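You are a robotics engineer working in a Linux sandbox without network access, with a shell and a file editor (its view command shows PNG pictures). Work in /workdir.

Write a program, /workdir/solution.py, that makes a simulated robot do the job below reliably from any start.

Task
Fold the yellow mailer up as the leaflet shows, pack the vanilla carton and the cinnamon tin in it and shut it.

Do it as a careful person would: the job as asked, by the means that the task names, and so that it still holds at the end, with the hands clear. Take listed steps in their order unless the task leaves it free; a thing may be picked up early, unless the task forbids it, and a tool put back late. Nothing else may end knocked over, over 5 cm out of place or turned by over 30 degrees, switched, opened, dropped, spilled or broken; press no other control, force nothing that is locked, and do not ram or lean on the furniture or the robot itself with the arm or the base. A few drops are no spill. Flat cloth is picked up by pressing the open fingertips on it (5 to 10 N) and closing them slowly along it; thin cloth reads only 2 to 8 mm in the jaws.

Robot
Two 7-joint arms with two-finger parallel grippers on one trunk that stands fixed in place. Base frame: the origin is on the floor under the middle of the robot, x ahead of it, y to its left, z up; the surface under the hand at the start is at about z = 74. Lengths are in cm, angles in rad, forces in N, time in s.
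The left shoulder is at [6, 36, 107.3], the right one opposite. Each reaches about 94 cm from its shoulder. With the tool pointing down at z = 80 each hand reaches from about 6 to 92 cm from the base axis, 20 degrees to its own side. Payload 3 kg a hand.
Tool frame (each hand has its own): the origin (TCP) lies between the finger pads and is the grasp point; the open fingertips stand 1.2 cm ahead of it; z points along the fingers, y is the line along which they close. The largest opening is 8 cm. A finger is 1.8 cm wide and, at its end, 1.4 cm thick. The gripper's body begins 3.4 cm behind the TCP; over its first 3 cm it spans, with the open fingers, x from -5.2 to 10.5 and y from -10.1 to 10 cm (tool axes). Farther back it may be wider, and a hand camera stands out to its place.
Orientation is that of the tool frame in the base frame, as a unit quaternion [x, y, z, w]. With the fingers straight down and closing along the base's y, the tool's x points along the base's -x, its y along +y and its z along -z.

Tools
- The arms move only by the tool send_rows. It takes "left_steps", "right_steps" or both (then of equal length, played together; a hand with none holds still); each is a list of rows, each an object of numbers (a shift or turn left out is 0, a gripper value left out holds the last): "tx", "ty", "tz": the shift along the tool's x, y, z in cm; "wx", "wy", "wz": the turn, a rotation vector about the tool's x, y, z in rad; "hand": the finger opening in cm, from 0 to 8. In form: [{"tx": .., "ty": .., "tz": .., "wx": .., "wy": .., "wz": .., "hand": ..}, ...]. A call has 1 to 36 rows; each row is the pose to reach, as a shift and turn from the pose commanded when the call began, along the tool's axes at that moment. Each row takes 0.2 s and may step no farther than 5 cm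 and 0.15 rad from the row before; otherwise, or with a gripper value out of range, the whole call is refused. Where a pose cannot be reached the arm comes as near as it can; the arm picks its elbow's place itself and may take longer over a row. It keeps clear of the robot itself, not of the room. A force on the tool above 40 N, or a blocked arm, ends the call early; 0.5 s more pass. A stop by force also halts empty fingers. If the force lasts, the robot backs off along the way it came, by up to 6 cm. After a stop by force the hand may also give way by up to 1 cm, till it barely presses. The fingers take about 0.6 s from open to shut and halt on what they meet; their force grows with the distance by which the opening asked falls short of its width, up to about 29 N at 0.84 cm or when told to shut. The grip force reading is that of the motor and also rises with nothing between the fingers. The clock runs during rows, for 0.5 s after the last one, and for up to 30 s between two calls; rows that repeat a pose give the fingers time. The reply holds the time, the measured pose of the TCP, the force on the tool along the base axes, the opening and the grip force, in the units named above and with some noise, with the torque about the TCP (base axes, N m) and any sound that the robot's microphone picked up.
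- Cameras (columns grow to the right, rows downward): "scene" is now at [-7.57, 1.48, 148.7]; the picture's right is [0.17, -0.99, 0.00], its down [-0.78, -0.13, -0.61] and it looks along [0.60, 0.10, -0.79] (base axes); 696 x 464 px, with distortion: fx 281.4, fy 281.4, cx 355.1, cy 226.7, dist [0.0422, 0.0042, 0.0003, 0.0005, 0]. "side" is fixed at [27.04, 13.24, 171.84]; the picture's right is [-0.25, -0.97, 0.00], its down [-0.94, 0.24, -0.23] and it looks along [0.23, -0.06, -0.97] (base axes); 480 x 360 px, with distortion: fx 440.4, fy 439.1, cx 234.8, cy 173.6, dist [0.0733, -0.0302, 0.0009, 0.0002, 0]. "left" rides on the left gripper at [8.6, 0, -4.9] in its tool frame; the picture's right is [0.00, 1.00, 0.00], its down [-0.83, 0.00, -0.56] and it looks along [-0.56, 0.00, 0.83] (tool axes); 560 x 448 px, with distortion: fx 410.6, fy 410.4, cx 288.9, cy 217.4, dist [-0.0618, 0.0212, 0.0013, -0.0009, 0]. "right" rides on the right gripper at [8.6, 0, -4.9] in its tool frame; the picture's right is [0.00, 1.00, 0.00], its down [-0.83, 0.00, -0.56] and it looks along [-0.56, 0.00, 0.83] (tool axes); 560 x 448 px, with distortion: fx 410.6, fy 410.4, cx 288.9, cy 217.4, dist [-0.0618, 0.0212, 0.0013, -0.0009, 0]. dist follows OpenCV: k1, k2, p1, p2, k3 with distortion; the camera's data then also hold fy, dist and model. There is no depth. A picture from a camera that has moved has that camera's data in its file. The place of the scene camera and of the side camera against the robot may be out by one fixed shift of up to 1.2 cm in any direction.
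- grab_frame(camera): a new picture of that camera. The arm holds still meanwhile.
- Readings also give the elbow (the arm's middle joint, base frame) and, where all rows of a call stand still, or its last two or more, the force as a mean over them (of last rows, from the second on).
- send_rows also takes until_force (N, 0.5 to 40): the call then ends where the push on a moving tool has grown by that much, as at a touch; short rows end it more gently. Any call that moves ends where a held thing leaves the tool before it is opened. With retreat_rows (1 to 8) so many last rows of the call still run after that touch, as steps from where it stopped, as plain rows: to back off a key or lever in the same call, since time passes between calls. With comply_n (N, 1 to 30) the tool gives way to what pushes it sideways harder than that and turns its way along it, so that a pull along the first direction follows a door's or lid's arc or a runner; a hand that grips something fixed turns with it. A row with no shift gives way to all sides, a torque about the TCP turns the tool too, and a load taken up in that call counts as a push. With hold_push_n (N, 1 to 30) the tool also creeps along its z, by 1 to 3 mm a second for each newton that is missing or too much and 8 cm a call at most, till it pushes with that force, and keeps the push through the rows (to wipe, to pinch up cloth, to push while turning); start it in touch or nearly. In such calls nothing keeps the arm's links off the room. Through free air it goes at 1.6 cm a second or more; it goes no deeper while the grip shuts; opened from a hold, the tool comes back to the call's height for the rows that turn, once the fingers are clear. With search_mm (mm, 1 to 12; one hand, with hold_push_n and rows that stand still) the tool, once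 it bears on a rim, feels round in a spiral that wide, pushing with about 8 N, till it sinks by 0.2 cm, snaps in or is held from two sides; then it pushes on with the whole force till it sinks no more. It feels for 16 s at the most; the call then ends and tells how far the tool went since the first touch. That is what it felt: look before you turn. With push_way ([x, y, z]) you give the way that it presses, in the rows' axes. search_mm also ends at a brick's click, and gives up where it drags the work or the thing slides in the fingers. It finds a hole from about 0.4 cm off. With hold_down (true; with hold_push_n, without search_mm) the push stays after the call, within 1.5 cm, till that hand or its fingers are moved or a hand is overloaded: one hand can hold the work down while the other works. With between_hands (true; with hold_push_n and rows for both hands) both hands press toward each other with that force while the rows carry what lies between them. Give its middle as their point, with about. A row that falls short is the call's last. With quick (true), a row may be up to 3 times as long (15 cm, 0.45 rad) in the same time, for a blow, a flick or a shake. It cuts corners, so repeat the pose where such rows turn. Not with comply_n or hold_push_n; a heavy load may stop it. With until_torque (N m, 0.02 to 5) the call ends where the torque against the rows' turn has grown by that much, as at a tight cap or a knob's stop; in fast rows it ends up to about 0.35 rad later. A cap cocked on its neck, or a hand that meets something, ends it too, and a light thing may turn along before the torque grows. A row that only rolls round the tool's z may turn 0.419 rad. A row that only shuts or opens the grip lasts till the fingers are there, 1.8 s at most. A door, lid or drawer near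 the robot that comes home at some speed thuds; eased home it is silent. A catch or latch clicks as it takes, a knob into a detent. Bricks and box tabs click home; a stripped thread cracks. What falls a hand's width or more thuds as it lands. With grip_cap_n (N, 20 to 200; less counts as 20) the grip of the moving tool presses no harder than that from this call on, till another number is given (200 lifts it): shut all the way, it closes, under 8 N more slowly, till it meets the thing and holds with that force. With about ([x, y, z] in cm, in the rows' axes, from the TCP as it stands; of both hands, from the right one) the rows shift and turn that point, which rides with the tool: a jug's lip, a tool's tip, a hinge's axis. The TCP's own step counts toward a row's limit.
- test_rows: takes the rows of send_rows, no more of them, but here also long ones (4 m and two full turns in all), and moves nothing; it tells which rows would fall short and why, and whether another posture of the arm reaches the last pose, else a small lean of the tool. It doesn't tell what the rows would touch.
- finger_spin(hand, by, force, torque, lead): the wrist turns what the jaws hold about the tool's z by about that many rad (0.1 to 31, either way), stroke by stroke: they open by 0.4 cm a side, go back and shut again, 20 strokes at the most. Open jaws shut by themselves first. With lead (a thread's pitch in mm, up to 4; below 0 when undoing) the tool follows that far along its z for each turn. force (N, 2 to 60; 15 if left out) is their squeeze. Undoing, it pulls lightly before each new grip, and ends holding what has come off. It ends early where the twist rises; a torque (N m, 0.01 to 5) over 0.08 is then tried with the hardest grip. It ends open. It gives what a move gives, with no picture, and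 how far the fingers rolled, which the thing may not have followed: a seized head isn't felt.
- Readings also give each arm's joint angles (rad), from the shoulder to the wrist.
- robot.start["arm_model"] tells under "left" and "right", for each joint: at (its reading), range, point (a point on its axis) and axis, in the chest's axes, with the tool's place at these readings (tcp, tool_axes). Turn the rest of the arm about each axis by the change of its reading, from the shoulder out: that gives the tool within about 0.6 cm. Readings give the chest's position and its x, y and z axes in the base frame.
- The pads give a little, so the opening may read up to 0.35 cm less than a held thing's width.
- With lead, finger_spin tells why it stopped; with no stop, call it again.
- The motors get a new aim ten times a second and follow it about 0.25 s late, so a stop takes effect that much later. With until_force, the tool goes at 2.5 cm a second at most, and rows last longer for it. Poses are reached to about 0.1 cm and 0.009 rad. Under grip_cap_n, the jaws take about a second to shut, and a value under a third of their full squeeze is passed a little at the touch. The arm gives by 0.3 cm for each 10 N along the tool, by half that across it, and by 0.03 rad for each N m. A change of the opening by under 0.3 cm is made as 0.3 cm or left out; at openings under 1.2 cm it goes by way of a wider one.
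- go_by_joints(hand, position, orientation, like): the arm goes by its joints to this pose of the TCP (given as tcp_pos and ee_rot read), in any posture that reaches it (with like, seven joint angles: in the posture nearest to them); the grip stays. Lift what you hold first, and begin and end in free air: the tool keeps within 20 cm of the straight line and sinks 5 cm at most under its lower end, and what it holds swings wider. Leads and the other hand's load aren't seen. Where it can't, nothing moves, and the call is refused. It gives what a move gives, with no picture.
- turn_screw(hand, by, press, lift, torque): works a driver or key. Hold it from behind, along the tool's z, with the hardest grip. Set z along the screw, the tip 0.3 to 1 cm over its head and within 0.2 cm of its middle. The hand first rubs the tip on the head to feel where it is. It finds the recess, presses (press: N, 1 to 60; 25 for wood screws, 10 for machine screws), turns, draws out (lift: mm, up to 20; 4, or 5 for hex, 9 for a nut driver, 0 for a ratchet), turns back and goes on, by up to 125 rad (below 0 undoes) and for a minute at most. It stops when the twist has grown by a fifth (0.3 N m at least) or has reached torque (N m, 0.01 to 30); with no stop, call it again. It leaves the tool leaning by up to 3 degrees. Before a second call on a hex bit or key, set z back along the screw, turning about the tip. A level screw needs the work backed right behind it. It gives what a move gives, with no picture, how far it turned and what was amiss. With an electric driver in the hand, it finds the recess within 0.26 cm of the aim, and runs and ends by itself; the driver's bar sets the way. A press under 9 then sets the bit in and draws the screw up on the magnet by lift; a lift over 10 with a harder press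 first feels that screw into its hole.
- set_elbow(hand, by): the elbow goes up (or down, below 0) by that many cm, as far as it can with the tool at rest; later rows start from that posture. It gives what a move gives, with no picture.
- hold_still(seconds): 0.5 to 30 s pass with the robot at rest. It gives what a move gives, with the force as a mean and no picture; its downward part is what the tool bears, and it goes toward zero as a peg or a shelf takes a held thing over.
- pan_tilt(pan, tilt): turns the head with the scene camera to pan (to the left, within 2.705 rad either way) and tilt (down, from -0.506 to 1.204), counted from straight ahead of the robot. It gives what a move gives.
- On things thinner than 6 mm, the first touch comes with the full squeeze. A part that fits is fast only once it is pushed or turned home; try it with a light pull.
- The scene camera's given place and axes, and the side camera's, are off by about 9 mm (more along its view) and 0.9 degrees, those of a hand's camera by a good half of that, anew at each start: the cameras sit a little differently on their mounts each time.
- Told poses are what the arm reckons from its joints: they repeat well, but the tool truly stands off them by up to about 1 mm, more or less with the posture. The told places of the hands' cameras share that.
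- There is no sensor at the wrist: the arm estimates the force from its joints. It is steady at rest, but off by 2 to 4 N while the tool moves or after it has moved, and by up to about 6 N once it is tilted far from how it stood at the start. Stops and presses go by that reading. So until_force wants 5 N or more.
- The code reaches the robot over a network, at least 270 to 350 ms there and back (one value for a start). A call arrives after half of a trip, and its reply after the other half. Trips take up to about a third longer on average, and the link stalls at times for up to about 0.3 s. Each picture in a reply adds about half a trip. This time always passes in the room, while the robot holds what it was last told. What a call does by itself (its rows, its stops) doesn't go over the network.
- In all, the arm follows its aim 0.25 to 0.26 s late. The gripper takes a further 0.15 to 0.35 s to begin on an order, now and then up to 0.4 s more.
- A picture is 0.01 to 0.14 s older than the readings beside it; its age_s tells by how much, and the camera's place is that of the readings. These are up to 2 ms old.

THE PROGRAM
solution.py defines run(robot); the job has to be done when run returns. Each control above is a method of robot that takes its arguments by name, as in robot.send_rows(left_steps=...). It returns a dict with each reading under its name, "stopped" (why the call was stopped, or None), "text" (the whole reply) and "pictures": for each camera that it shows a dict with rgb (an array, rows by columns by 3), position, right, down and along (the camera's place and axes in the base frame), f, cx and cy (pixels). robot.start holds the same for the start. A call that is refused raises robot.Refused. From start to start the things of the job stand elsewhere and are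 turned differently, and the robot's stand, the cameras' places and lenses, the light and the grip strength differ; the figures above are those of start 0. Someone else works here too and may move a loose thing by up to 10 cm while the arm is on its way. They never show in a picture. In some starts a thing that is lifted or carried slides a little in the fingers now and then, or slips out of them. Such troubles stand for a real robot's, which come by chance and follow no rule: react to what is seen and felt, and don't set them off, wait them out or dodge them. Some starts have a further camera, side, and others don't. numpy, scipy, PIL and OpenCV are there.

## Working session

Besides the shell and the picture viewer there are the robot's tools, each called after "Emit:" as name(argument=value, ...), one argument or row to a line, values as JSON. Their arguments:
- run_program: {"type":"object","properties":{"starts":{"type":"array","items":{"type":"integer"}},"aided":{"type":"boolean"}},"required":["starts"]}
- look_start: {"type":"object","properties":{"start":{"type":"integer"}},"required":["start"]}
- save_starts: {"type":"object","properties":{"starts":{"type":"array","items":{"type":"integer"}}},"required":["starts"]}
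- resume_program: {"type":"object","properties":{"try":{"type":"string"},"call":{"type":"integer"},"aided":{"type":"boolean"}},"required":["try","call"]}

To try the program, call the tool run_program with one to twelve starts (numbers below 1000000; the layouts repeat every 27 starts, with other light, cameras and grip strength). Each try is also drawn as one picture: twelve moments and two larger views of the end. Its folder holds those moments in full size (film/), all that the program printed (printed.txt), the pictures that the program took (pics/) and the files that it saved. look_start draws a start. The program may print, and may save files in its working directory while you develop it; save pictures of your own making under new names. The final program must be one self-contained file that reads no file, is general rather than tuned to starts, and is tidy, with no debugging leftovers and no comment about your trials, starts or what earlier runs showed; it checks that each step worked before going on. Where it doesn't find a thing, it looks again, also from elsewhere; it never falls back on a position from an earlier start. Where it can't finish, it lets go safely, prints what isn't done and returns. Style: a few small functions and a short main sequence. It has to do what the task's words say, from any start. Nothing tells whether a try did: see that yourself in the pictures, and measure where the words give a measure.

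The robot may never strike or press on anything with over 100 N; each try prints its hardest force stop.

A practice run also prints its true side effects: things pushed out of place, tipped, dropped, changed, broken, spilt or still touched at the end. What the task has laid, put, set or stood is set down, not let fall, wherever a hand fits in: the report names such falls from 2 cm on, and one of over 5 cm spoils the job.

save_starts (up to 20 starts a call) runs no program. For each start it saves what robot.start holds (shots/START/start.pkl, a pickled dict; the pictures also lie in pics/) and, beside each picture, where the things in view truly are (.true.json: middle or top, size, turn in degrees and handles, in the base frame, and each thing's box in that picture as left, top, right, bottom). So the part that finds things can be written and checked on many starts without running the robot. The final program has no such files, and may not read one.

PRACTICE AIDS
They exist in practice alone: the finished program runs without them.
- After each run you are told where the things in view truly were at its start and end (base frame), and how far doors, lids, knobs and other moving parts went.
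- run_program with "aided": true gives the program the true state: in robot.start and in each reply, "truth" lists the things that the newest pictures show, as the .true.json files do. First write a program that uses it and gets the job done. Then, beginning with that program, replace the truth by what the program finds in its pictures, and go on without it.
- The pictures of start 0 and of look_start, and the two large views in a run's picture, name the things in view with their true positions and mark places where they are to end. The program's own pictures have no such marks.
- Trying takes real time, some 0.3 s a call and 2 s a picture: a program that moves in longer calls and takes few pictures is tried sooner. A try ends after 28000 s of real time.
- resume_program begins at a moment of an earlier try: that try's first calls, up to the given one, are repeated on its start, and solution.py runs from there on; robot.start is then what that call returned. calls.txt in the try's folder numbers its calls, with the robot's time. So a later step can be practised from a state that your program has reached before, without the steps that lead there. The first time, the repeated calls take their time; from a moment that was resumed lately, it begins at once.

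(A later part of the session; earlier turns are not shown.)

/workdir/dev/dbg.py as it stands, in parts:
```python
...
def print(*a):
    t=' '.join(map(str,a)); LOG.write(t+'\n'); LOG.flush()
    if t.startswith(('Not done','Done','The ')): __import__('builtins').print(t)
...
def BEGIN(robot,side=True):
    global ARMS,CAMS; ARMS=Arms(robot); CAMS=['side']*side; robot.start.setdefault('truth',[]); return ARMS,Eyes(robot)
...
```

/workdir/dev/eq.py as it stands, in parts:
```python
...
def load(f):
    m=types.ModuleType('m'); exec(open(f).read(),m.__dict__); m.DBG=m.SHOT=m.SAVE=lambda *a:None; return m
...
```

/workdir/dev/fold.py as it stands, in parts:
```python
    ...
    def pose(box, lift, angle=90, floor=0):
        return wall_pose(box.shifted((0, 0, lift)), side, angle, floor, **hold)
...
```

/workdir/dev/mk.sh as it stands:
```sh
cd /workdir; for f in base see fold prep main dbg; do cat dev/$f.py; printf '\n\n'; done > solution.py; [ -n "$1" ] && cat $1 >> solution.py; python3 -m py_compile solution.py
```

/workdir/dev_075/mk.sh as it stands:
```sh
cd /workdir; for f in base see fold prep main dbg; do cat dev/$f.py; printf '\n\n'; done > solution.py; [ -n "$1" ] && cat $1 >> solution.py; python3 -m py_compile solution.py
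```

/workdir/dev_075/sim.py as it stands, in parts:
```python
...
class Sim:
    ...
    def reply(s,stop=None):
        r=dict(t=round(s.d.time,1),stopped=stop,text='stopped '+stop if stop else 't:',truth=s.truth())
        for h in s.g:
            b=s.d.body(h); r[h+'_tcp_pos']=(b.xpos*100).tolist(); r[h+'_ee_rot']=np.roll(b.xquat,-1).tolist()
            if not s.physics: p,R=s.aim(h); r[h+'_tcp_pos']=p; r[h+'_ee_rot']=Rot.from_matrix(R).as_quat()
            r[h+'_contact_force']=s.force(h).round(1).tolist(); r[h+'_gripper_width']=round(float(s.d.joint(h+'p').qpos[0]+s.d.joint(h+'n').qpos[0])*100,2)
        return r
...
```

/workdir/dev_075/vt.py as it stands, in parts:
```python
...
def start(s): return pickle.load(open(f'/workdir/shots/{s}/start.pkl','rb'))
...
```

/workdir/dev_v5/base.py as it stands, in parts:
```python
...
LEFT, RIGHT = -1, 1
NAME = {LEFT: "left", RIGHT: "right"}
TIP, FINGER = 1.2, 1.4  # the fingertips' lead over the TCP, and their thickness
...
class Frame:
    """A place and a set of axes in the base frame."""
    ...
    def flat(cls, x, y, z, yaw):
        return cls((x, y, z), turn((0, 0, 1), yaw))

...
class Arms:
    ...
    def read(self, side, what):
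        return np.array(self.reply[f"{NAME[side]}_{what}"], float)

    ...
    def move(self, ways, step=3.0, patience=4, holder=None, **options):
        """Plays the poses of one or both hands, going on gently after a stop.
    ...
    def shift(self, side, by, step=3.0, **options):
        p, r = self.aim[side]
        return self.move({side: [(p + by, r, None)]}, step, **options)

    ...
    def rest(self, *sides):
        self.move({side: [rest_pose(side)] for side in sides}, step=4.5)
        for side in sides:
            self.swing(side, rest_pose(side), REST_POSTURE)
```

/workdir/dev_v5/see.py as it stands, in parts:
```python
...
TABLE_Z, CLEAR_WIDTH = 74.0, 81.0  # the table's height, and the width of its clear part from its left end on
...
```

```bash
cd /workdir && cp dev/final_v5.py solution.py; sed -n '/slide {/,$p' runs/103_start13511/log.txt | grep -v '^  !' | sed -e 's/np.float64//g' | cut -c1-420 | head -80
```

```text
   slide {1: (-1, 'wing', (0, 1, 0)), -1: (1, 'front', (0, -1, 0))} 26
S 78.5 ['slide_blank:1160'] 10 want {1: [40.24, -19.84, 88.2]} L [59.99, 40.02, 97.08] [-0.6, 0.5, -1.4] R [40.18, -19.81, 88.25] [1.8, 0.4, -1.6] level [(-0.13), (0.0)]
S 84.7 ['slide_blank:1160'] 26 want {-1: [60.52, 15.55, 88.2]} L [60.49, 15.48, 88.08] [-0.1, 2.3, -0.8] R [40.26, -19.9, 88.25] [1.1, 0.6, 0.0] level [(-0.13), (0.0)]
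S 86.5 ['slide_blank:1161'] 5 want {1: [40.24, -19.84, 76.0], -1: [60.52, 15.55, 76.0]} L [60.46, 15.53, 75.86] [-0.4, -0.3, 0.3] R [40.18, -19.82, 75.96] [0.7, 1.0, -1.4] level [(-0.13), (0.0)]
   still [-0.   -0.04] 0.1 0.82
S 88.5 ['slide_blank:1164'] 4 want {1: [40.24, -19.84, 75.35], -1: [60.52, 15.55, 75.35]} L [60.53, 15.56, 75.31] [-1.0, 0.6, 1.9] R [40.23, -19.82, 75.37] [0.3, 1.2, 0.5] level [(-0.13), (0.0)]
S 89.9 ['slide_blank:1165'] 3 want {1: [40.85, -18.48, 75.35], -1: [59.91, 14.19, 75.35]} L [59.9, 14.28, 75.32] [-1.8, 2.7, 3.0] R [40.78, -18.46, 75.4] [0.7, 0.1, -2.7] level [(-0.13), (0.0)]
S 95.1 ['slide_blank:1166'] 26 want {1: [57.82, -17.48, 75.35], -1: [30.88, 9.07, 75.35]} L [35.62, 14.75, 75.35] [-0.5, -1.0, -1.1] R [50.38, -20.25, 75.35] [1.4, 0.9, -1.1] level [(-0.13), (0.0)]
   STOP t: 95.1 | left_tcp_pos: [35.62, 14.75, 75.35] | left_ee_rot: [0.797, 0.604, 0.001, -0.001] | left_contact_force: [-0.5, -1.0, -1.1] | left_ft_torque: [-0.09, -0.08, 0.1] | left_gripper_width: 1.0 | left_gripper_force: 0.0 | left_joint angles: [-0.946, 1.157, 1.175, 2.623, -1.698, 1.023, -0.215] | left_elbow: [29.9, 56.1, 117.11] | right_tcp_pos: [50.38, -20.25, 75.35] | right_ee_rot: [-0.604, 0.797, 0.001, -0
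S 97.0 ['slide_blank:1166'] 12 want {1: [57.82, -17.48, 75.35], -1: [30.88, 9.07, 75.35]} L [34.01, 13.16, 75.3] [-1.1, -0.8, -1.0] R [52.66, -19.89, 75.35] [0.4, 1.1, -0.6] level [(-0.13), (0.0)]
   STOP t: 97.0 | left_tcp_pos: [34.01, 13.16, 75.3] | left_ee_rot: [0.764, 0.645, 0.001, -0.001] | left_contact_force: [-1.1, -0.8, -1.0] | left_ft_torque: [0.08, -0.25, 0.13] | left_gripper_width: 0.0 | left_gripper_force: 0.0 | left_joint angles: [-0.897, 1.169, 1.176, 2.632, -1.71, 1.035, -0.047] | left_elbow: [30.91, 55.02, 116.71] | right_tcp_pos: [52.66, -19.89, 75.35] | right_ee_rot: [-0.646, 0.763, -0.001, 0
S 100.3 ['slide_blank:1168'] 12 want {-1: [60.0, 40.0, 97.2], 1: [60.0, -40.0, 97.2]} L [60.0, 40.08, 97.13] [-0.2, -0.3, -1.7] R [59.96, -40.02, 97.16] [0.9, 1.0, -1.9] level [(-0.13), (0.0)]
S 103.8 ['rest:209'] 13 want {-1: [60.0, 40.0, 97.2], 1: [60.0, -40.0, 97.2]} L [59.98, 40.03, 97.09] [-2.0, 0.1, -0.1] R [59.99, -40.01, 97.19] [0.9, 0.8, -1.0] level [(-0.13), (0.0)]
   blank share 0.9
   slide {1: (-1, 'wing', (-1, 0, 0)), -1: (1, 'front', (0, -1, 0))} 7
S 112.0 ['slide_blank:1160'] 7 want {1: [51.78, -22.08, 88.2]} L [60.03, 39.98, 97.09] [-2.7, 0.6, -1.1] R [51.77, -22.05, 88.22] [0.9, 0.1, -1.0] level [(-0.13), (0.0)]
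S 117.2 ['slide_blank:1160'] 22 want {-1: [33.4, 14.41, 88.2]} L [33.37, 14.38, 88.04] [-0.2, 1.2, -1.5] R [51.76, -22.08, 88.21] [0.0, 0.6, -1.1] level [(-0.13), (0.0)]
S 119.1 ['slide_blank:1161'] 5 want {1: [51.78, -22.08, 76.0], -1: [33.4, 14.41, 76.0]} L [33.39, 14.43, 75.87] [-1.0, 0.4, 0.2] R [51.72, -22.13, 75.95] [2.0, 0.0, -0.4] level [(-0.13), (0.0)]
   still [-0.04  0.01] -0.1 0.75
S 121.2 ['slide_blank:1164'] 4 want {1: [51.78, -22.08, 75.35], -1: [33.4, 14.41, 75.35]} L [33.42, 14.42, 75.26] [-2.8, 9.0, 20.5] R [51.76, -22.08, 75.33] [1.3, 0.5, 0.0] level [(-0.13), (0.0)]
S 122.5 ['slide_blank:1165'] 3 want {1: [50.97, -20.84, 75.35], -1: [34.22, 13.17, 75.35]} L [33.82, 13.86, 75.25] [-1.9, 2.1, 1.3] R [51.33, -21.41, 75.34] [0.3, 0.4, 0.4] level [(-0.13), (0.0)]
   STOP t: 122.5 | left_tcp_pos: [33.82, 13.86, 75.25] | left_ee_rot: [0.776, 0.631, 0.001, 0.001] | left_contact_force: [-1.9, 2.1, 1.3] | left_ft_torque: [-0.12, -0.31, -0.04] | left_gripper_width: 0.0 | left_gripper_force: 0.0 | left_joint angles: [-0.75, 0.867, 1.065, 2.642, -1.595, 0.73, -0.063] | left_elbow: [30.41, 48.93, 124.7] | right_tcp_pos: [51.33, -21.41, 75.34] | right_ee_rot: [0.102, 0.995, 0.0, -0.001
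S 124.1 ['slide_blank:1165'] 2 want {1: [50.97, -20.84, 75.35], -1: [34.22, 13.17, 75.35]} L [34.22, 13.18, 75.27] [-2.2, 0.8, -1.0] R [51.07, -20.89, 75.32] [1.2, 0.0, -0.4] level [(-0.13), (0.0)]
   STOP t: 124.1 | left_tcp_pos: [34.22, 13.18, 75.27] | left_ee_rot: [0.776, 0.631, 0.001, 0.001] | left_contact_force: [-2.2, 0.8, -1.0] | left_ft_torque: [-0.16, -0.32, 0.04] | left_gripper_width: 0.0 | left_gripper_force: 0.2 | left_joint angles: [-0.731, 0.876, 1.065, 2.623, -1.581, 0.737, -0.065] | left_elbow: [30.8, 48.51, 124.4] | right_tcp_pos: [51.07, -20.89, 75.32] | right_ee_rot: [0.102, 0.995, 0.0, -0.00
S 127.4 ['slide_blank:1168'] 12 want {-1: [60.0, 40.0, 97.2], 1: [60.0, -40.0, 97.2]} L [59.99, 40.01, 97.04] [-1.3, -0.8, -0.6] R [59.93, -40.06, 97.17] [-0.1, 0.9, -1.8] level [(-0.13), (0.0)]
S 130.8 ['rest:209'] 13 want {-1: [60.0, 40.0, 97.2], 1: [60.0, -40.0, 97.2]} L [60.0, 39.96, 97.05] [-0.4, -0.6, -1.9] R [59.94, -40.05, 97.22] [0.7, -0.2, -0.2] level [(-0.13), (0.0)]
   blank share 0.9
   slide {1: (-1, 'wing', (-1, 0, 0)), -1: (1, 'front', (0, -1, 0))} 7
S 137.9 ['slide_blank:1160'] 7 want {1: [51.74, -22.07, 88.2]} L [59.99, 39.98, 97.07] [-0.4, -0.8, -1.9] R [51.72, -22.09, 88.12] [1.7, 0.7, 0.4] level [(-0.13), (0.0)]
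S 143.2 ['slide_blank:1160'] 22 want {-1: [33.4, 14.44, 88.2]} L [33.35, 14.43, 88.01] [-0.5, -0.5, -0.3] R [51.7, -22.1, 88.23] [-0.2, -1.5, -1.2] level [(-0.13), (0.0)]
S 145.1 ['slide_blank:1161'] 5 want {1: [51.74, -22.07, 76.0], -1: [33.4, 14.44, 76.0]} L [33.37, 14.41, 75.87] [-0.8, -0.4, -0.9] R [51.68, -22.08, 75.98] [1.2, 1.3, -1.6] level [(-0.13), (0.0)]
   still [-0.02 -0.02] -0.0 0.76
S 147.1 ['slide_blank:1164'] 4 want {1: [51.74, -22.07, 75.35], -1: [33.4, 14.44, 75.35]} L [33.35, 14.46, 75.26] [-1.0, 0.1, -0.5] R [51.7, -22.07, 75.34] [1.1, 1.0, 0.2] level [(-0.13), (0.0)]
S 148.4 ['slide_blank:1165'] 3 want {1: [50.93, -20.83, 75.35], -1: [34.22, 13.2, 75.35]} L [33.76, 13.91, 75.26] [-1.7, 0.3, -0.4] R [51.3, -21.51, 75.37] [1.6, 1.4, -0.6] level [(-0.13), (0.0)]
   STOP t: 148.4 | left_tcp_pos: [33.76, 13.91, 75.26] | left_ee_rot: [0.776, 0.631, 0.001, 0.001] | left_contact_force: [-1.7, 0.3, -0.4] | left_ft_torque: [-0.1, -0.17, 0.04] | left_gripper_width: 0.0 | left_gripper_force: 0.0 | left_joint angles: [-0.756, 0.871, 1.066, 2.644, -1.599, 0.735, -0.063] | left_elbow: [30.4, 49.1, 124.58] | right_tcp_pos: [51.3, -21.51, 75.37] | right_ee_rot: [0.102, 0.995, 0.0, 0.0] | 
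S 149.8 ['slide_blank:1165'] 2 want {1: [50.93, -20.83, 75.35], -1: [34.22, 13.2, 75.35]} L [34.02, 13.51, 75.31] [-0.8, -0.3, -0.6] R [51.16, -21.05, 75.35] [1.0, 0.7, -0.7] level [(-0.13), (0.0)]
   STOP t: 149.8 | left_tcp_pos: [34.02, 13.51, 75.31] | left_ee_rot: [0.776, 0.631, 0.001, 0.001] | left_contact_force: [-0.8, -0.3, -0.6] | left_ft_torque: [-0.08, -0.17, 0.08] | left_gripper_width: 0.0 | left_gripper_force: 0.1 | left_joint angles: [-0.745, 0.876, 1.068, 2.632, -1.59, 0.738, -0.065] | left_elbow: [30.61, 48.9, 124.51] | right_tcp_pos: [51.16, -21.05, 75.35] | right_ee_rot: [0.102, 0.995, 0.0, 0.0]
S 153.0 ['slide_blank:1168'] 12 want {-1: [60.0, 40.0, 97.2], 1: [60.0, -40.0, 97.2]} L [60.12, 39.99, 96.97] [-1.6, -1.4, -1.5] R [60.06, -40.02, 97.24] [1.5, 0.9, -0.6] level [(-0.13), (0.0)]
S 156.4 ['rest:209'] 13 want {-1: [60.0, 40.0, 97.2], 1: [60.0, -40.0, 97.2]} L [60.11, 39.99, 96.99] [-0.9, -0.9, -2.5] R [60.02, -39.97, 97.17] [1.5, 0.7, -1.5] level [(-0.13), (0.0)]
   blank share 0.9
   slide {1: (-1, 'wing', (-1, 0, 0)), -1: (1, 'front', (0, -1, 0))} 7
S 163.5 ['slide_blank:1160'] 7 want {1: [51.73, -22.09, 88.2]} L [59.97, 40.01, 97.11] [-1.3, -0.1, -1.2] R [51.66, -22.12, 88.16] [2.0, 0.8, -0.1] level [(-0.13), (0.0)]
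S 169.5 ['slide_blank:1160'] 22 want {-1: [33.42, 14.44, 88.2]} L [33.46, 14.53, 88.06] [-1.5, -0.9, 0.0] R [51.7, -22.1, 88.19] [1.9, 0.1, -0.1] level [(-0.13), (0.0)]
S 171.3 ['slide_blank:1161'] 5 want {1: [51.73, -22.09, 76.0], -1: [33.42, 14.44, 76.0]} L [33.43, 14.47, 75.88] [-1.4, 0.3, -0.6] R [51.66, -22.04, 75.99] [0.8, 0.2, 1.1] level [(-0.13), (0.0)]
   still [-0.02  0.01] -0.1 0.76
S 173.5 ['slide_blank:1164'] 4 want {1: [51.73, -22.09, 75.35], -1: [33.42, 14.44, 75.35]} L [33.48, 14.48, 75.27] [-2.0, 1.3, 1.3] R [51.69, -22.08, 75.42] [1.0, -0.2, 0.0] level [(-0.13), (0.0)]
S 175.0 ['slide_blank:1165'] 3 want {1: [50.91, -20.84, 75.35], -1: [34.23, 13.2, 75.35]} L [33.98, 13.61, 75.27] [-0.6, 0.2, 1.4] R [51.16, -21.25, 75.34] [0.2, 1.0, -0.2] level [(-0.13), (0.0)]
   STOP t: 175.0 | left_tcp_pos: [33.98, 13.61, 75.27] | left_ee_rot: [0.777, 0.63, 0.001, 0.001] | left_contact_force: [-0.6, 0.2, 1.4] | left_ft_torque: [-0.03, -0.07, 0.09] | left_gripper_width: 0.0 | left_gripper_force: 0.2 | left_joint angles: [-0.75, 0.88, 1.068, 2.635, -1.597, 0.742, -0.065] | left_elbow: [30.61, 48.99, 124.41] | right_tcp_pos: [51.16, -21.25, 75.34] | right_ee_rot: [0.103, 0.995, 0.0, 0.0] | 
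S 176.4 ['slide_blank:1165'] 2 want {1: [50.91, -20.84, 75.35], -1: [34.23, 13.2, 75.35]} L [34.12, 13.45, 75.28] [-1.1, -0.3, -0.9] R [51.11, -21.01, 75.36] [0.6, 1.0, 0.0] level [(-0.13), (0.0)]
   STOP t: 176.4 | left_tcp_pos: [34.12, 13.45, 75.28] | left_ee_rot: [0.777, 0.63, 0.001, 0.001] | left_contact_force: [-1.1, -0.3, -0.9] | left_ft_torque: [-0.08, -0.26, 0.0] | left_gripper_width: 0.0 | left_gripper_force: 0.0 | left_joint angles: [-0.745, 0.88, 1.07, 2.63, -1.593, 0.742, -0.066] | left_elbow: [30.71, 48.89, 124.39] | right_tcp_pos: [51.11, -21.01, 75.36] | right_ee_rot: [0.103, 0.995, 0.0, 0.0] | 
S 180.3 ['slide_blank:1168'] 12 want {-1: [60.0, 40.0, 97.2], 1: [60.0, -40.0, 97.2]} L [59.89, 39.94, 97.03] [-2.1, -0.7, -0.4] R [59.99, -40.0, 97.22] [0.4, 0.8, -0.9] level [(-0.13), (0.0)]
S 183.7 ['rest:209'] 13 want {-1: [60.0, 40.0, 97.2], 1: [60.0, -40.0, 97.2]} L [59.91, 39.97, 97.03] [-1.4, 0.3, -0.3] R [60.01, -39.99, 97.21] [0.8, 0.8, -0.7] level [(-0.13), (0.0)]
```

```bash
cd /workdir && grep STOP runs/103_start13511/log.txt | sed -E 's/.*left_contact_force/LF/; s/left_ft.*left_joint angles/LJ/; s/right_tcp.*right_contact_force/RF/; s/right_ft.*head pan[^|]*//' | cut -c1-700; grep '^  !' runs/103_start13511/log.txt | cut -c1-400
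python3 - <<'EOF'
import pickle
t=pickle.load(open('/workdir/runs/103_start13511/table.pkl','rb')); print({k:v for k,v in t.items() if k in('front','left','right')})
import glob
for f in sorted(glob.glob('/workdir/shots/*/start.pkl'))[:1]:
    s=pickle.load(open(f,'rb')); 
    for j in s['arm_model']['left']['joints'] if isinstance(s['arm_model']['left'],dict) and 'joints' in s['arm_model']['left'] else [s['arm_model']['left']]: print(j)
EOF
cat dev/kin.py | head -60
```

```text
LF: [-0.5, -1.0, -1.1] | LJ: [-0.946, 1.157, 1.175, 2.623, -1.698, 1.023, -0.215] | left_elbow: [29.9, 56.1, 117.11] | RF: [1.4, 0.9, -1.1] | | stops so far: 1, the hardest at 51 N | stopped in row 22 (left hand): the force on the tool passed its limit at 51 N (the readings are from after the stop); the commanded pose is now the measured one
LF: [-1.1, -0.8, -1.0] | LJ: [-0.897, 1.169, 1.176, 2.632, -1.71, 1.035, -0.047] | left_elbow: [30.91, 55.02, 116.71] | RF: [0.4, 1.1, -0.6] | | stops so far: 2, the hardest at 51 N | stopped in row 6 (left hand): the force on the tool passed its limit at 50 N (the readings are from after the stop); the commanded pose is now the measured one
LF: [-1.9, 2.1, 1.3] | LJ: [-0.75, 0.867, 1.065, 2.642, -1.595, 0.73, -0.063] | left_elbow: [30.41, 48.93, 124.7] | RF: [0.3, 0.4, 0.4] | | stops so far: 3, the hardest at 61 N | stopped in row 3 (left hand): the force on the tool passed its limit at 61 N (the readings are from after the stop); the commanded pose is now the measured one
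LF: [-2.2, 0.8, -1.0] | LJ: [-0.731, 0.876, 1.065, 2.623, -1.581, 0.737, -0.065] | left_elbow: [30.8, 48.51, 124.4] | RF: [1.2, 0.0, -0.4] | | stops so far: 4, the hardest at 61 N | stopped in row 2 (left hand): the force on the tool passed its limit at 40 N (the readings are from after the stop); the commanded pose is now the measured one
LF: [-1.7, 0.3, -0.4] | LJ: [-0.756, 0.871, 1.066, 2.644, -1.599, 0.735, -0.063] | left_elbow: [30.4, 49.1, 124.58] | RF: [1.6, 1.4, -0.6] | | stops so far: 5, the hardest at 61 N | stopped in row 3 (left hand): the force on the tool passed its limit at 46 N (the readings are from after the stop); the commanded pose is now the measured one
LF: [-0.8, -0.3, -0.6] | LJ: [-0.745, 0.876, 1.068, 2.632, -1.59, 0.738, -0.065] | left_elbow: [30.61, 48.9, 124.51] | RF: [1.0, 0.7, -0.7] | | stops so far: 6, the hardest at 61 N | stopped in row 2 (left hand): the force on the tool passed its limit at 47 N (the readings are from after the stop); the commanded pose is now the measured one
LF: [-0.6, 0.2, 1.4] | LJ: [-0.75, 0.88, 1.068, 2.635, -1.597, 0.742, -0.065] | left_elbow: [30.61, 48.99, 124.41] | RF: [0.2, 1.0, -0.2] | | stops so far: 7, the hardest at 61 N | stopped in row 3 (left hand): the force on the tool passed its limit at 40 N (the readings are from after the stop); the commanded pose is now the measured one
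LF: [-1.1, -0.3, -0.9] | LJ: [-0.745, 0.88, 1.07, 2.63, -1.593, 0.742, -0.066] | left_elbow: [30.71, 48.89, 124.39] | RF: [0.6, 1.0, 0.0] | | stops so far: 8, the hardest at 61 N | stopped in row 2 (left hand): the force on the tool passed its limit at 40 N (the readings are from after the stop); the commanded pose is now the measured one
  ! 95.1  ['stopped in row 22 (left hand): the force on the tool passed its limit at 51 N (the readings are from after the stop); the commanded pose is now the me']
  ! 97.0  ['stopped in row 6 (left hand): the force on the tool passed its limit at 50 N (the readings are from after the stop); the commanded pose is now the mea']
  ! 122.5  ['stopped in row 3 (left hand): the force on the tool passed its limit at 61 N (the readings are from after the stop); the commanded pose is now the mea']
  ! 124.1  ['stopped in row 2 (left hand): the force on the tool passed its limit at 40 N (the readings are from after the stop); the commanded pose is now the mea']
  ! 148.4  ['stopped in row 3 (left hand): the force on the tool passed its limit at 46 N (the readings are from after the stop); the commanded pose is now the mea']
  ! 149.8  ['stopped in row 2 (left hand): the force on the tool passed its limit at 47 N (the readings are from after the stop); the commanded pose is now the mea']
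  ! 175.0  ['stopped in row 3 (left hand): the force on the tool passed its limit at 40 N (the readings are from after the stop); the commanded pose is now the mea']
  ! 176.4  ['stopped in row 2 (left hand): the force on the tool passed its limit at 40 N (the readings are from after the stop); the commanded pose is now the mea']
{'front': np.float64(33.5), 'left': np.float64(36.75), 'right': np.float64(-44.25)}
{'at': [0.02758, -0.06912, -0.00454, 2.1656, -0.00087, 1.04545, 0.02426], 'range': [[-2.86234, 2.86234], [-1.72788, 1.72788], [-2.86234, 2.86234], [0.10472, 3.03687], [-2.86234, 2.86234], [-0.57596, 3.12414], [-3.64774, 2.07694]], 'point': [[6.0, 36.0, 0.0], [6.0, 36.0, 0.0], [3.82, 36.06, 31.52], [12.05, 35.87, 32.09], [49.39, 35.01, 19.96], [49.39, 35.01, 19.96], [58.18, 34.8, 9.26]], 'axis': [[0.0, 0.0, -1.0], [0.0277, 0.9996, 0.0], [0.069, -0.0019, -0.9976], [0.023, 0.9997, -0.0003], [-0.8647, 0.0201, 0.5018], [0.0235, 0.9997, 0.0004], [0.0004, -0.0005, 1.0]], 'slides': [False, False, False, False, False, False, False], 'tcp': [58.18, 34.81, -0.74], 'tool_axes': [[-1.0, -0.0008, 0.0004], [-0.0008, 1.0, 0.0005], [-0.0004, 0.0005, -1.0]]}
import numpy as np, pickle
from scipy.spatial.transform import Rotation as Rot
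MODEL=pickle.load(open('/workdir/shots/0/start.pkl','rb'))['arm_model']; CH=np.array([0,0,107.3])
def rod(a,t):
    K=np.array([[0,-a[2],a[1]],[a[2],0,-a[0]],[-a[1],a[0],0]]); return np.eye(3)+np.sin(t)*K+(1-np.cos(t))*K@K
def fk(h,q):
    m=MODEL[h]; R=np.eye(3); t=CH.copy(); pts=[]; ax=[]
    for i in range(7):
        a=np.array(m['axis'][i]); a=a/np.linalg.norm(a); p=np.array(m['point'][i])
        pts.append(R@p+t); ax.append(R@a)
        Q=rod(a,q[i]-m['at'][i]); t=t+R@(p-Q@p); R=R@Q
    return R@np.array(m['tcp'])+t, R@np.array(m['tool_axes']).T, np.array(pts), np.array(ax)
HOME=np.array([0.1,0.1,0.1,2.1,0,0.9,0.3])
def ik(h,p,R,q=None,pull=0.0,it=200):
    q=np.array(HOME if q is None else q,float); lo,hi=np.array(MODEL[h]['range']).T
    for k in range(it):
        t,Q,pts,ax=fk(h,q); e=np.r_[(p-t)/30,Rot.from_matrix(R@Q.T).as_rotvec()]
        J=np.vstack([np.cross(ax,t-pts).T/30,ax.T]); Ji=J.T@np.linalg.inv(J@J.T+1e-3*np.eye(6))
        dq=Ji@e
        if pull and k<it-30:
            mid=(lo+hi)/2; g=-((q-mid)/(hi-lo)*2)**3; dq+=(np.eye(7)-Ji@J)@g*pull
        elif np.linalg.norm(e)<1e-4: break
        q=np.clip(q+dq*min(1,0.3/np.abs(dq).max()),lo,hi)
    return q,np.linalg.norm(e),np.min(np.minimum(q-lo,hi-q))
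```

```bash
cd /workdir && sed -n '1,/slide {/p' runs/103_start13511/log.txt | sed -e 's/np.float64//g' | cut -c1-260 | grep -n "touch\|calib\|survey"; echo; for f in runs/*/log.txt; do t=$(grep '^touch' $f | head -2 | awk '{printf "%s ", $3}'); [ -n "$t" ] && echo "$(echo $f | cut -d/ -f2) $t fs=$(grep -c 'passed its limit' $f)"; done | tail -90 | column -c 200
```

```text
5:S 22.4 ['survey:911'] 5 want {-1: [57.0, -1.5, 87.2]} L [57.0, -1.51, 87.16] [0.0, 0.3, 0.0] R [60.0, -39.99, 97.22] [1.8, 1.9, -3.0] level [(0.0), (0.0)]
6:S 23.8 ['touch:186'] 3 want {-1: [57.0, -1.5, 75.8]} L [56.98, -1.53, 75.8] [-1.5, -0.3, 0.4] R [59.98, -40.0, 97.23] [1.0, 1.3, -0.9] level [(0.0), (0.0)]
8:touch -1 -0.13
9:S 27.8 ['touch:193'] 3 want {-1: [57.0, -1.5, 87.2]} L [57.01, -1.52, 87.1] [-0.6, 0.2, -1.6] R [60.01, -40.01, 97.21] [0.8, 0.0, -1.5] level [(-0.13), (0.0)]
14:S 47.4 ['survey:911'] 5 want {1: [57.0, -1.5, 87.2]} L [59.96, 40.05, 97.06] [-0.6, -0.9, -0.7] R [57.01, -1.5, 87.21] [0.6, 0.5, -1.4] level [(-0.13), (0.0)]
15:S 48.8 ['touch:186'] 3 want {1: [57.0, -1.5, 75.8]} L [59.98, 39.99, 97.07] [-0.5, -1.6, -0.3] R [57.04, -1.52, 75.79] [1.8, 1.2, -0.4] level [(-0.13), (0.0)]
17:touch 1 0.0
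18:S 52.8 ['touch:193'] 3 want {1: [57.0, -1.5, 87.2]} L [60.01, 39.98, 97.06] [0.0, -1.1, -0.3] R [57.01, -1.55, 87.18] [1.1, 1.3, -1.5] level [(-0.13), (0.0)]
20:calibration 0.81
bash: column: command not found
```

```bash
cd /workdir && sed -n '5,18p' runs/103_start13511/log.txt | sed -e 's/np.float64//g' | cut -c1-900; for f in runs/*/log.txt; do t=$(grep '^touch' $f | head -2 | awk '{printf "%s ", $3}'); [ -n "$t" ] && echo "$(echo $f | cut -d/ -f2 | sed 's/_start/:/') ${t}fs=$(grep -c 'passed its limit' $f)"; done | tail -120 | paste - - - - -
```

```text
S 22.4 ['survey:911'] 5 want {-1: [57.0, -1.5, 87.2]} L [57.0, -1.51, 87.16] [0.0, 0.3, 0.0] R [60.0, -39.99, 97.22] [1.8, 1.9, -3.0] level [(0.0), (0.0)]
S 23.8 ['touch:186'] 3 want {-1: [57.0, -1.5, 75.8]} L [56.98, -1.53, 75.8] [-1.5, -0.3, 0.4] R [59.98, -40.0, 97.23] [1.0, 1.3, -0.9] level [(0.0), (0.0)]
S 26.4 ['shift:170'] 9 want {-1: [57.0, -1.5, 75.28]} L [56.99, -1.47, 75.37] [-1.6, 0.4, 2.2] R [60.0, -40.0, 97.22] [0.8, 0.8, -0.8] level [(0.0), (0.0)]
touch -1 -0.13
S 27.8 ['touch:193'] 3 want {-1: [57.0, -1.5, 87.2]} L [57.01, -1.52, 87.1] [-0.6, 0.2, -1.6] R [60.01, -40.01, 97.21] [0.8, 0.0, -1.5] level [(-0.13), (0.0)]
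S 31.8 ['rest:209'] 12 want {-1: [60.0, 40.0, 97.2]} L [59.98, 39.93, 97.09] [-0.5, 1.3, -0.4] R [60.01, -40.0, 97.21] [0.8, -0.5, -0.7] level [(-0.13), (0.0)]
S 38.6 ['look_from:898'] 12 want {1: [36.48, 2.99, 106.45]} L [59.99, 39.94, 97.09] [0.2, -1.0, -2.1] R [36.45, 3.07, 106.48] [1.9, 1.0, -1.6] level [(-0.13), (0.0)]
S 40.6 ['look_from:898'] 4 want {1: [43.76, -9.01, 95.66]} L [59.98, 39.98, 97.08] [-0.6, -0.4, -2.0] R [43.77, -9.1, 95.67] [0.7, 1.2, -0.3] level [(-0.13), (0.0)]
S 45.1 ['look_from:898'] 15 want {1: [59.98, -16.96, 102.3]} L [59.99, 39.97, 97.07] [-0.9, -0.4, -1.1] R [60.03, -17.02, 102.31] [0.2, 0.8, -1.2] level [(-0.13), (0.0)]
S 47.4 ['survey:911'] 5 want {1: [57.0, -1.5, 87.2]} L [59.96, 40.05, 97.06] [-0.6, -0.9, -0.7] R [57.01, -1.5, 87.21] [0.6, 0.5, -1.4] level [(-0.13), (0.0)]
S 48.8 ['touch:186'] 3 want {1: [57.0, -1.5, 75.8]} L [59.98, 39.99, 97.07] [-0.5, -1.6, -0.3] R [57.04, -1.52, 75.79] [1.8, 1.2, -0.4] level [(-0.13), (0.0)]
S 51.4 ['shift:170'] 9 want {1: [57.0, -1.5, 75.28]} L [59.99, 39.99, 97.07] [-0.4, -1.6, -0.5] R [57.03, -1.46, 75.5] [-1.0, -0.7, 5.5] level [(-0.13), (0.0)]
touch 1 0.0
S 52.8 ['touch:193'] 3 want {1: [57.0, -1.5, 87.2]} L [60.01, 39.98, 97.06] [0.0, -1.1, -0.3] R [57.01, -1.55, 87.18] [1.1, 1.3, -1.5] level [(-0.13), (0.0)]
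051:33 0.01 -0.02 fs=1	051:49 0.02 0.1 fs=0	052:54 0.01 0.01 fs=2	052:55 0.08 -0.04 fs=4	052:56 0.03 0.0 fs=0
052:57 0.03 -0.05 fs=1	052:59 0.02 0.03 fs=2	052:61 0.04 0.01 fs=0	052:62 0.04 0.08 fs=3	052:64 0.05 0.01 fs=7
052:67 0.0 -0.07 fs=4	052:73 0.0 0.05 fs=5	052:77 0.03 0.02 fs=3	052:80 0.05 0.04 fs=1	058:100 0.02 0.02 fs=0
058:104 0.06 0.04 fs=0	058:107 -0.08 0.0 fs=0	058:81 0.09 0.02 fs=0	058:83 0.11 0.09 fs=1	058:84 0.1 0.01 fs=2
058:85 0.01 0.04 fs=0	058:86 0.05 0.09 fs=0	058:88 0.0 0.04 fs=0	058:89 0.07 0.0 fs=0	058:91 0.05 0.01 fs=2
075:100 0.04 0.02 fs=0	075:107 -0.09 0.02 fs=0	075:108 0.02 0.02 fs=0	075:110 -0.02 0.01 fs=0	075:114 0.08 0.03 fs=0
075:117 0.01 0.0 fs=0	075:120 0.0 -0.04 fs=0	075:122 0.01 0.01 fs=0	075:125 -0.03 0.03 fs=0	075:128 0.1 0.04 fs=1
075:84 0.09 0.0 fs=0	075:91 0.05 0.03 fs=0	080:5406 0.01 0.05 fs=0	082:5400 0.02 -0.01 fs=0	082:5402 0.03 0.01 fs=0
082:5406 0.02 0.06 fs=0	086:8102 0.02 0.18 fs=4	087:8102 0.04 0.17 fs=1	095:16200 0.02 0.03 fs=0	095:16205 0.0 0.06 fs=0
095:16208 0.01 0.02 fs=0	095:16220 0.01 0.01 fs=0	095:16222 0.0 0.03 fs=0	095:16226 0.03 0.02 fs=0	096:16201 0.04 0.06 fs=2
096:16203 0.02 0.01 fs=0	096:16209 0.02 0.06 fs=0	096:16213 0.0 0.06 fs=0	096:16217 0.1 0.04 fs=0	096:16227 0.04 0.02 fs=0
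097:16201 0.04 0.06 fs=0	097:16227 0.03 0.03 fs=0	097:16230 0.0 0.04 fs=0	097:16233 0.01 0.07 fs=0	097:16235 0.0 0.01 fs=0
097:16240 0.02 0.08 fs=0	099:10808 0.03 0.05 fs=0	099:10826 0.0 0.03 fs=0	099:16227 0.03 0.02 fs=0	099:16233 0.01 0.06 fs=0
101:13500 0.02 -0.04 fs=0	103:13511 -0.13 0.0 fs=16			
```

```bash
cd /workdir && sed -n '46,56p' runs/103_start13511/calls.txt && cat > dev/y2.py <<'EOF'
def run(robot):
    arms,eyes=BEGIN(robot)
    R=Rot.from_quat([0.776,0.631,0,0]).as_matrix()
    def go(x,y,z,step=3.0):
        try: arms.move({LEFT:[(np.array([x,y,z]),R,0)]},step=step,patience=0); s=''
        except GiveUp: s=re.search(r'stopped in row[^(]*\(left hand\): [^(;]*',arms.reply['text'])[0]
        return s
    def say(tag,s=''): print(tag,arms.read(LEFT,'tcp_pos'),arms.read(LEFT,'contact_force'),s)
    go(48,20,85,4.5)
    for x in (48,42,37):
        go(x,20,75.8)
        for z in (75.4,75.3,75.2,75.1,75.0,74.9):
            s=go(x,20,z,0.06); say(f'down x={x} z={z}',s)
        go(x,20,76)
    for z in (75.45,75.35,75.28,75.22,75.12):
        go(48,20,76); go(48,20,z,0.2)
        say(f'mid z={z}',go(39,20,z,1.4))
        say(f'  edge z={z}',go(33.5,20,z,1.4))
        say(f'  along z={z}',go(33.8,18.5,z,0.5))
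        go(*arms.aim[LEFT][0][:2],76.5)
    go(48,20,85)
EOF
sh dev/mk.sh dev/y2.py && echo ok
```

```text
46 95.1 s send_rows
47 97.0 s send_rows
48 100.3 s send_rows
49 103.8 s send_rows
50 105.2 s go_by_joints
51 106.6 s go_by_joints
52 106.9 s grab_frame
53 107.7 s grab_frame
54 108.5 s grab_frame
55 112.0 s send_rows
56 117.2 s send_rows
ok
```

Emit:
resume_program(
  try="103_start13511",
  call=51,
)

```text
start 13511: the program ran to its end; ended at 193 s after 56 calls; force stops 3, the hardest at 51 N; side effects: none; picture: runs/104_start13511/film.png
truly, at the start (base frame, cm): yellow mailer middle [59.2, -2.3, 74.1], turned 111.0 degrees; vanilla carton middle [58.9, 25.7, 74.8], turned 122.0 degrees; yellow mailer inside top [58.8, -2.4, 74.3], turned 111.0 degrees; cinnamon tin middle [66.8, -27.8, 74.8], turned 32.0 degrees; yellow mailer left lid wing middle [47.2, -17.4, 74.1], turned to 0.0 degrees (shut 90.0, open 0.0); yellow mailer left back ear middle [55.4, -15.4, 74.1], turned to 0.0 degrees (shut 90.0, open 0.0); yellow mailer left wall top middle [64.5, -16.4, 74.1], turned to 0.0 degrees (shut 90.0, open 0.0); yellow mailer left outer wall middle [63.4, -13.3, 74.1], turned to -0.0 degrees (shut 90.0, open 0.0); yellow mailer lid middle [43.7, -8.1, 74.1], turned to -0.0 degrees (shut 90.0, open 0.0); yellow mailer left inner wall middle [65.7, -19.4, 74.1], turned to 0.0 degrees (shut 90.0, open 0.0); yellow mailer back wall middle [51.4, -5.2, 74.1], turned to -0.0 degrees (shut 90.0, open 0.0); yellow mailer tuck flap middle [36.4, -10.9, 74.1], turned to -0.0 degrees (shut 90.0, open 0.0); yellow mailer right front ear middle [63.1, 10.8, 74.1], turned to -0.0 degrees (shut 90.0, open 0.0); yellow mailer right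 inner wall middle [52.8, 14.8, 74.1], turned to 0.0 degrees (shut 90.0, open 0.0); yellow mailer right wall top middle [53.9, 11.8, 74.1], turned to 0.0 degrees (shut 90.0, open 0.0); heat dial middle [65.5, 43.5, 74.8], turned -90.0 degrees
truly, at the end (base frame, cm): yellow mailer middle [47.8, 3.6, 74.2], turned 168.0 degrees; vanilla carton middle [58.9, 25.7, 74.8], turned 122.0 degrees; yellow mailer inside top [47.8, 3.2, 74.3], turned 168.0 degrees; cinnamon tin middle [66.8, -27.8, 74.8], turned 32.0 degrees; yellow mailer front wall middle [49.6, 11.7, 74.2], turned to 0.0 degrees (shut 90.0, open 0.0); yellow mailer right front ear middle [39.0, 13.9, 74.2], turned to 0.0 degrees (shut 90.0, open 0.0); yellow mailer left front ear middle [60.2, 9.3, 74.2], turned to 0.0 degrees (shut 90.0, open 0.0); grater housing middle [62.5, -49.0, 79.0], turned -90.0 degrees; yellow mailer right outer wall middle [36.3, 6.1, 74.2], turned to -0.0 degrees (shut 90.0, open 0.0); shredding drum middle [52.5, -49.5, 79.5], turned -90.0 degrees; yellow mailer right wall top middle [33.1, 6.8, 74.2], turned to 0.1 degrees (shut 90.0, open 0.0); yellow mailer right inner wall middle [30.0, 7.5, 74.2], turned to 0.0 degrees (shut 90.0, open 0.0); yellow mailer left outer wall middle [59.4, 1.1, 74.2], turned to -0.0 degrees (shut 90.0, open 0.0); yellow mailer left wall top middle [62.6, 0.4, 74.2], turned to 0.0 degrees (shut 90.0, open 0.0); yellow mailer back wall middle [46.1, -4.6, 74.2], turned to -0.0 degrees (shut 90.0, open 0.0); yellow mailer right back ear middle [35.5, -2.1, 74.2], turned to 0.0 degrees (shut 90.0, open 0.0)
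truly, parts that move: yellow mailer left lid wing turns from 90 (shut) to 0 (open) degrees: 0 at the start, 0 to 0 on the way, 0 at the end; yellow mailer left back ear turns from 90 (shut) to 0 (open) degrees: 0 at the start, 0 to 0 on the way, 0 at the end; yellow mailer left wall top turns from 90 (shut) to 0 (open) degrees: 0 at the start, 0 to 0 on the way, 0 at the end; yellow mailer left outer wall turns from 90 (shut) to 0 (open) degrees: -0 at the start, -0 to -0 on the way, -0 at the end; yellow mailer lid turns from 90 (shut) to 0 (open) degrees: -0 at the start, -0 to -0 on the way, 0 at the end; yellow mailer left inner wall turns from 90 (shut) to 0 (open) degrees: 0 at the start, 0 to 0 on the way, -0 at the end; yellow mailer back wall turns from 90 (shut) to 0 (open) degrees: -0 at the start, -0 to -0 on the way, -0 at the end; yellow mailer tuck flap turns from 90 (shut) to 0 (open) degrees: -0 at the start, -0 to -0 on the way, 0 at the end
```

```bash
cd /workdir && cp dev/final_v5.py solution.py; grep -v '^  !' runs/104_start13511/log.txt
```

```text
down x=48 z=75.4 [48.05 19.93 75.47] [-1.7  0.1  0.3] 
down x=48 z=75.3 [48.06 19.94 75.37] [-1.8  0.4  0. ] 
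down x=48 z=75.2 [48.04 19.94 75.31] [-1.6  0.2  0.5] 
down x=48 z=75.1 [48.04 19.93 75.3 ] [-1.8  0.5  2.9] 
down x=48 z=75.0 [48.05 19.93 75.3 ] [-2.2  1.2  5.6] 
down x=48 z=74.9 [48.05 19.93 75.3 ] [-2.8  1.8  8.6] 
down x=42 z=75.4 [42.04 19.99 75.48] [-2.   0.2  0. ] 
down x=42 z=75.3 [42.05 19.99 75.39] [-1.5  0.3  0. ] 
down x=42 z=75.2 [42.05 19.99 75.3 ] [-1.7 -0.1  0.3] 
down x=42 z=75.1 [42.04 19.99 75.28] [-1.9  0.4  2.8] 
down x=42 z=75.0 [42.04 19.99 75.28] [-2.1  0.9  6.1] 
down x=42 z=74.9 [42.04 19.99 75.28] [-2.6  1.3  9.3] 
down x=37 z=75.4 [37.07 19.97 75.42] [-1.7  0.3 -0.8] 
down x=37 z=75.3 [37.08 19.96 75.36] [-1.6  0.2 -1. ] 
down x=37 z=75.2 [37.07 19.97 75.27] [-1.2 -0.2 -1.1] 
down x=37 z=75.1 [37.07 19.97 75.25] [-1.5  0.7  1.9] 
down x=37 z=75.0 [37.07 19.96 75.25] [-1.6  1.4  5.4] 
down x=37 z=74.9 [37.07 19.96 75.25] [-1.9  1.9  8.6] 
mid z=75.45 [39.09 19.99 75.51] [ 0.  -0.5 -0.7] 
  edge z=75.45 [33.57 19.91 75.51] [-0.6 -0.3 -0.9] 
  along z=75.45 [33.83 18.43 75.5 ] [-1.   1.  -1.7] 
mid z=75.35 [39.07 19.97 75.46] [ 0.4 -0.7 -1.5] 
  edge z=75.35 [33.58 19.95 75.43] [-0.5  0.1 -0.3] 
  along z=75.35 [33.88 18.49 75.42] [-0.4  0.1  0.1] 
mid z=75.28 [39.09 19.98 75.37] [-0.5 -1.2 -0.5] 
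  edge z=75.28 [33.62 19.95 75.37] [-0.4 -0.6 -0.8] 
  along z=75.28 [33.89 18.42 75.34] [-1.1  0.5 -0.7] 
mid z=75.22 [39.08 19.9  75.32] [-1.4  0.5 -0.8] 
  edge z=75.22 [33.63 19.9  75.33] [ 1.1  0.1 -1.1] 
  along z=75.22 [33.9  18.39 75.32] [-1.8  0.4 -0.3] 
mid z=75.12 [39.09 19.97 75.28] [2.4 1.1 2.2] 
  edge z=75.12 [33.54 19.91 75.25] [0.  1.6 2.4] 
  along z=75.12 [33.57 19.8  75.29] [-1.1 -1.  -0.6] stopped in row 2 (left hand): the force on the tool passed its limit at 40 N 
```

```bash
cd /workdir && sed -n '1,16p' runs/103_start13511/calls.txt | paste - - - - ; grep -n "slide\|!\|touch" runs/086_start8102/log.txt | cut -c1-200 | head -20; grep -n "slide\|!\|touch" runs/087_start8102/log.txt | cut -c1-200 | head;  grep -n "slide\|!\|touch" runs/096_start16201/log.txt | cut -c1-200 | head -12; cat > dev/y2.py <<'EOF'
def run(robot):
    arms,eyes=BEGIN(robot)
    def probe(side,x,y,h,cam=(1,0,0),depth=0.52):
        p,r,_=Frame.flat(x,y,TABLE_Z,-90).pose(side,(0,0,3),camera=cam)
        arms.move({side:[(p+(0,0,6),r,0),(p,r,0)]},step=4)
        arms.move({side:[(np.r_[p[:2],h+TIP+0.3],r,0)]},step=4); f0=arms.read(side,'contact_force')[2]; out=[arms.read(side,'tcp_pos')[2]-h-TIP]
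        for d in (0.52,0.15,0.15):
            arms.shift(side,(0,0,-d),step=0.06); out+=[(round(arms.read(side,'tcp_pos')[2]-h-TIP,2),round(arms.read(side,'contact_force')[2]-f0,1))]
        print(NAME[side],x,y,h,cam,out,arms.read(side,'joint angles').round(2))
        arms.move({side:[(p,r,0),(p+(0,0,6),r,0)]},step=4)
    probe(LEFT,57,-1.5,74.3); probe(LEFT,59,-2.3,74.3); probe(LEFT,45,-8,74.3); probe(LEFT,45,12,74); probe(LEFT,40,5,74)
    arms.rest(LEFT)
    probe(LEFT,57,-1.5,74.3); probe(LEFT,45,12,74)
    arms.rest(LEFT)
    probe(RIGHT,57,-1.5,74.3); probe(RIGHT,45,-8,74.3);  probe(RIGHT,45,-26,74)
EOF
sh dev/mk.sh dev/y2.py && echo ok
```

```text
1 1.9 s send_rows	2 5.6 s go_by_joints	3 9.1 s go_by_joints	4 9.5 s grab_frame
5 13.7 s send_rows	6 14.0 s grab_frame	7 15.9 s send_rows	8 16.2 s grab_frame
9 20.2 s send_rows	10 20.5 s grab_frame	11 22.4 s send_rows	12 23.8 s send_rows
13 26.4 s send_rows	14 27.8 s send_rows	15 31.8 s send_rows	16 35.4 s go_by_joints
1:touch -1 0.02
2:touch 1 0.18
12:   slide {1: (-1, 'rear', (0, 1, 0)), -1: (1, 'front', (0, -1, 0))} 21
18:  ! 117.4  ['stopped in row 3 (right hand): the force on the tool passed its limit at 40 N (the readings are from after the stop); the commanded pose is now the me']
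23:  ! 119.0  ['stopped in row 2 (right hand): the force on the tool passed its limit at 48 N (the readings are from after the stop); the commanded pose is now the me']
1:touch -1 0.04
2:touch 1 0.17
14:   slide {1: (-1, 'rear', (0, 1, 0)), -1: (1, 'front', (0, -1, 0))} 21
19:   slide {1: (-1, 'wing', (0, 1, 0)), -1: (1, 'front', (0, -1, 0))} 9
24:   slide {1: (1, 'wing', (1, 0, 0)), -1: (-1, 'front', (0, -1, 0))} 22
29:   slide {-1: (-1, 'rear', (1, 0, 0)), 1: (1, 'front', (1, 0, 0))} 5
44:  ! 368.3  ['stopped in row 13 (left hand): the force on the tool passed its limit at 42 N (the readings are from after the stop); the commanded pose is now the me']
54:  ! 517.9  ['stopped in row 4 (right hand): the held thing left the tool; the commanded pose is now the measured one']
64:  ! 619.6  ['stopped in row 4 (left hand): the held thing left the tool; the commanded pose is now the measured one']
1:touch -1 0.04
2:touch 1 0.06
12:   slide {-1: (-1, 'rear', (1, 0, 0)), 1: (1, 'front', (0, -1, 0))} 18
26:STAND-IN roll_back_walll (1, 0.80873057551395, 'slide') 16 20
32:STAND-IN set_downl (0, 0.04438512032427433, 'slide') 1 9
35:  ! 229.7  ['stopped in row 3 (left hand): the held thing left the tool; the commanded pose is now the measured one']
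45:  ! 284.7  ['stopped in row 1 (left hand): the force on the tool passed its limit at 44 N (the readings are from after the stop); the commanded pose is now the mea']
46:  ! 286.2  ['stopped in row 3 (left hand): the force on the tool passed its limit at 50 N (the readings are from after the stop); the commanded pose is now the mea']
ok
```

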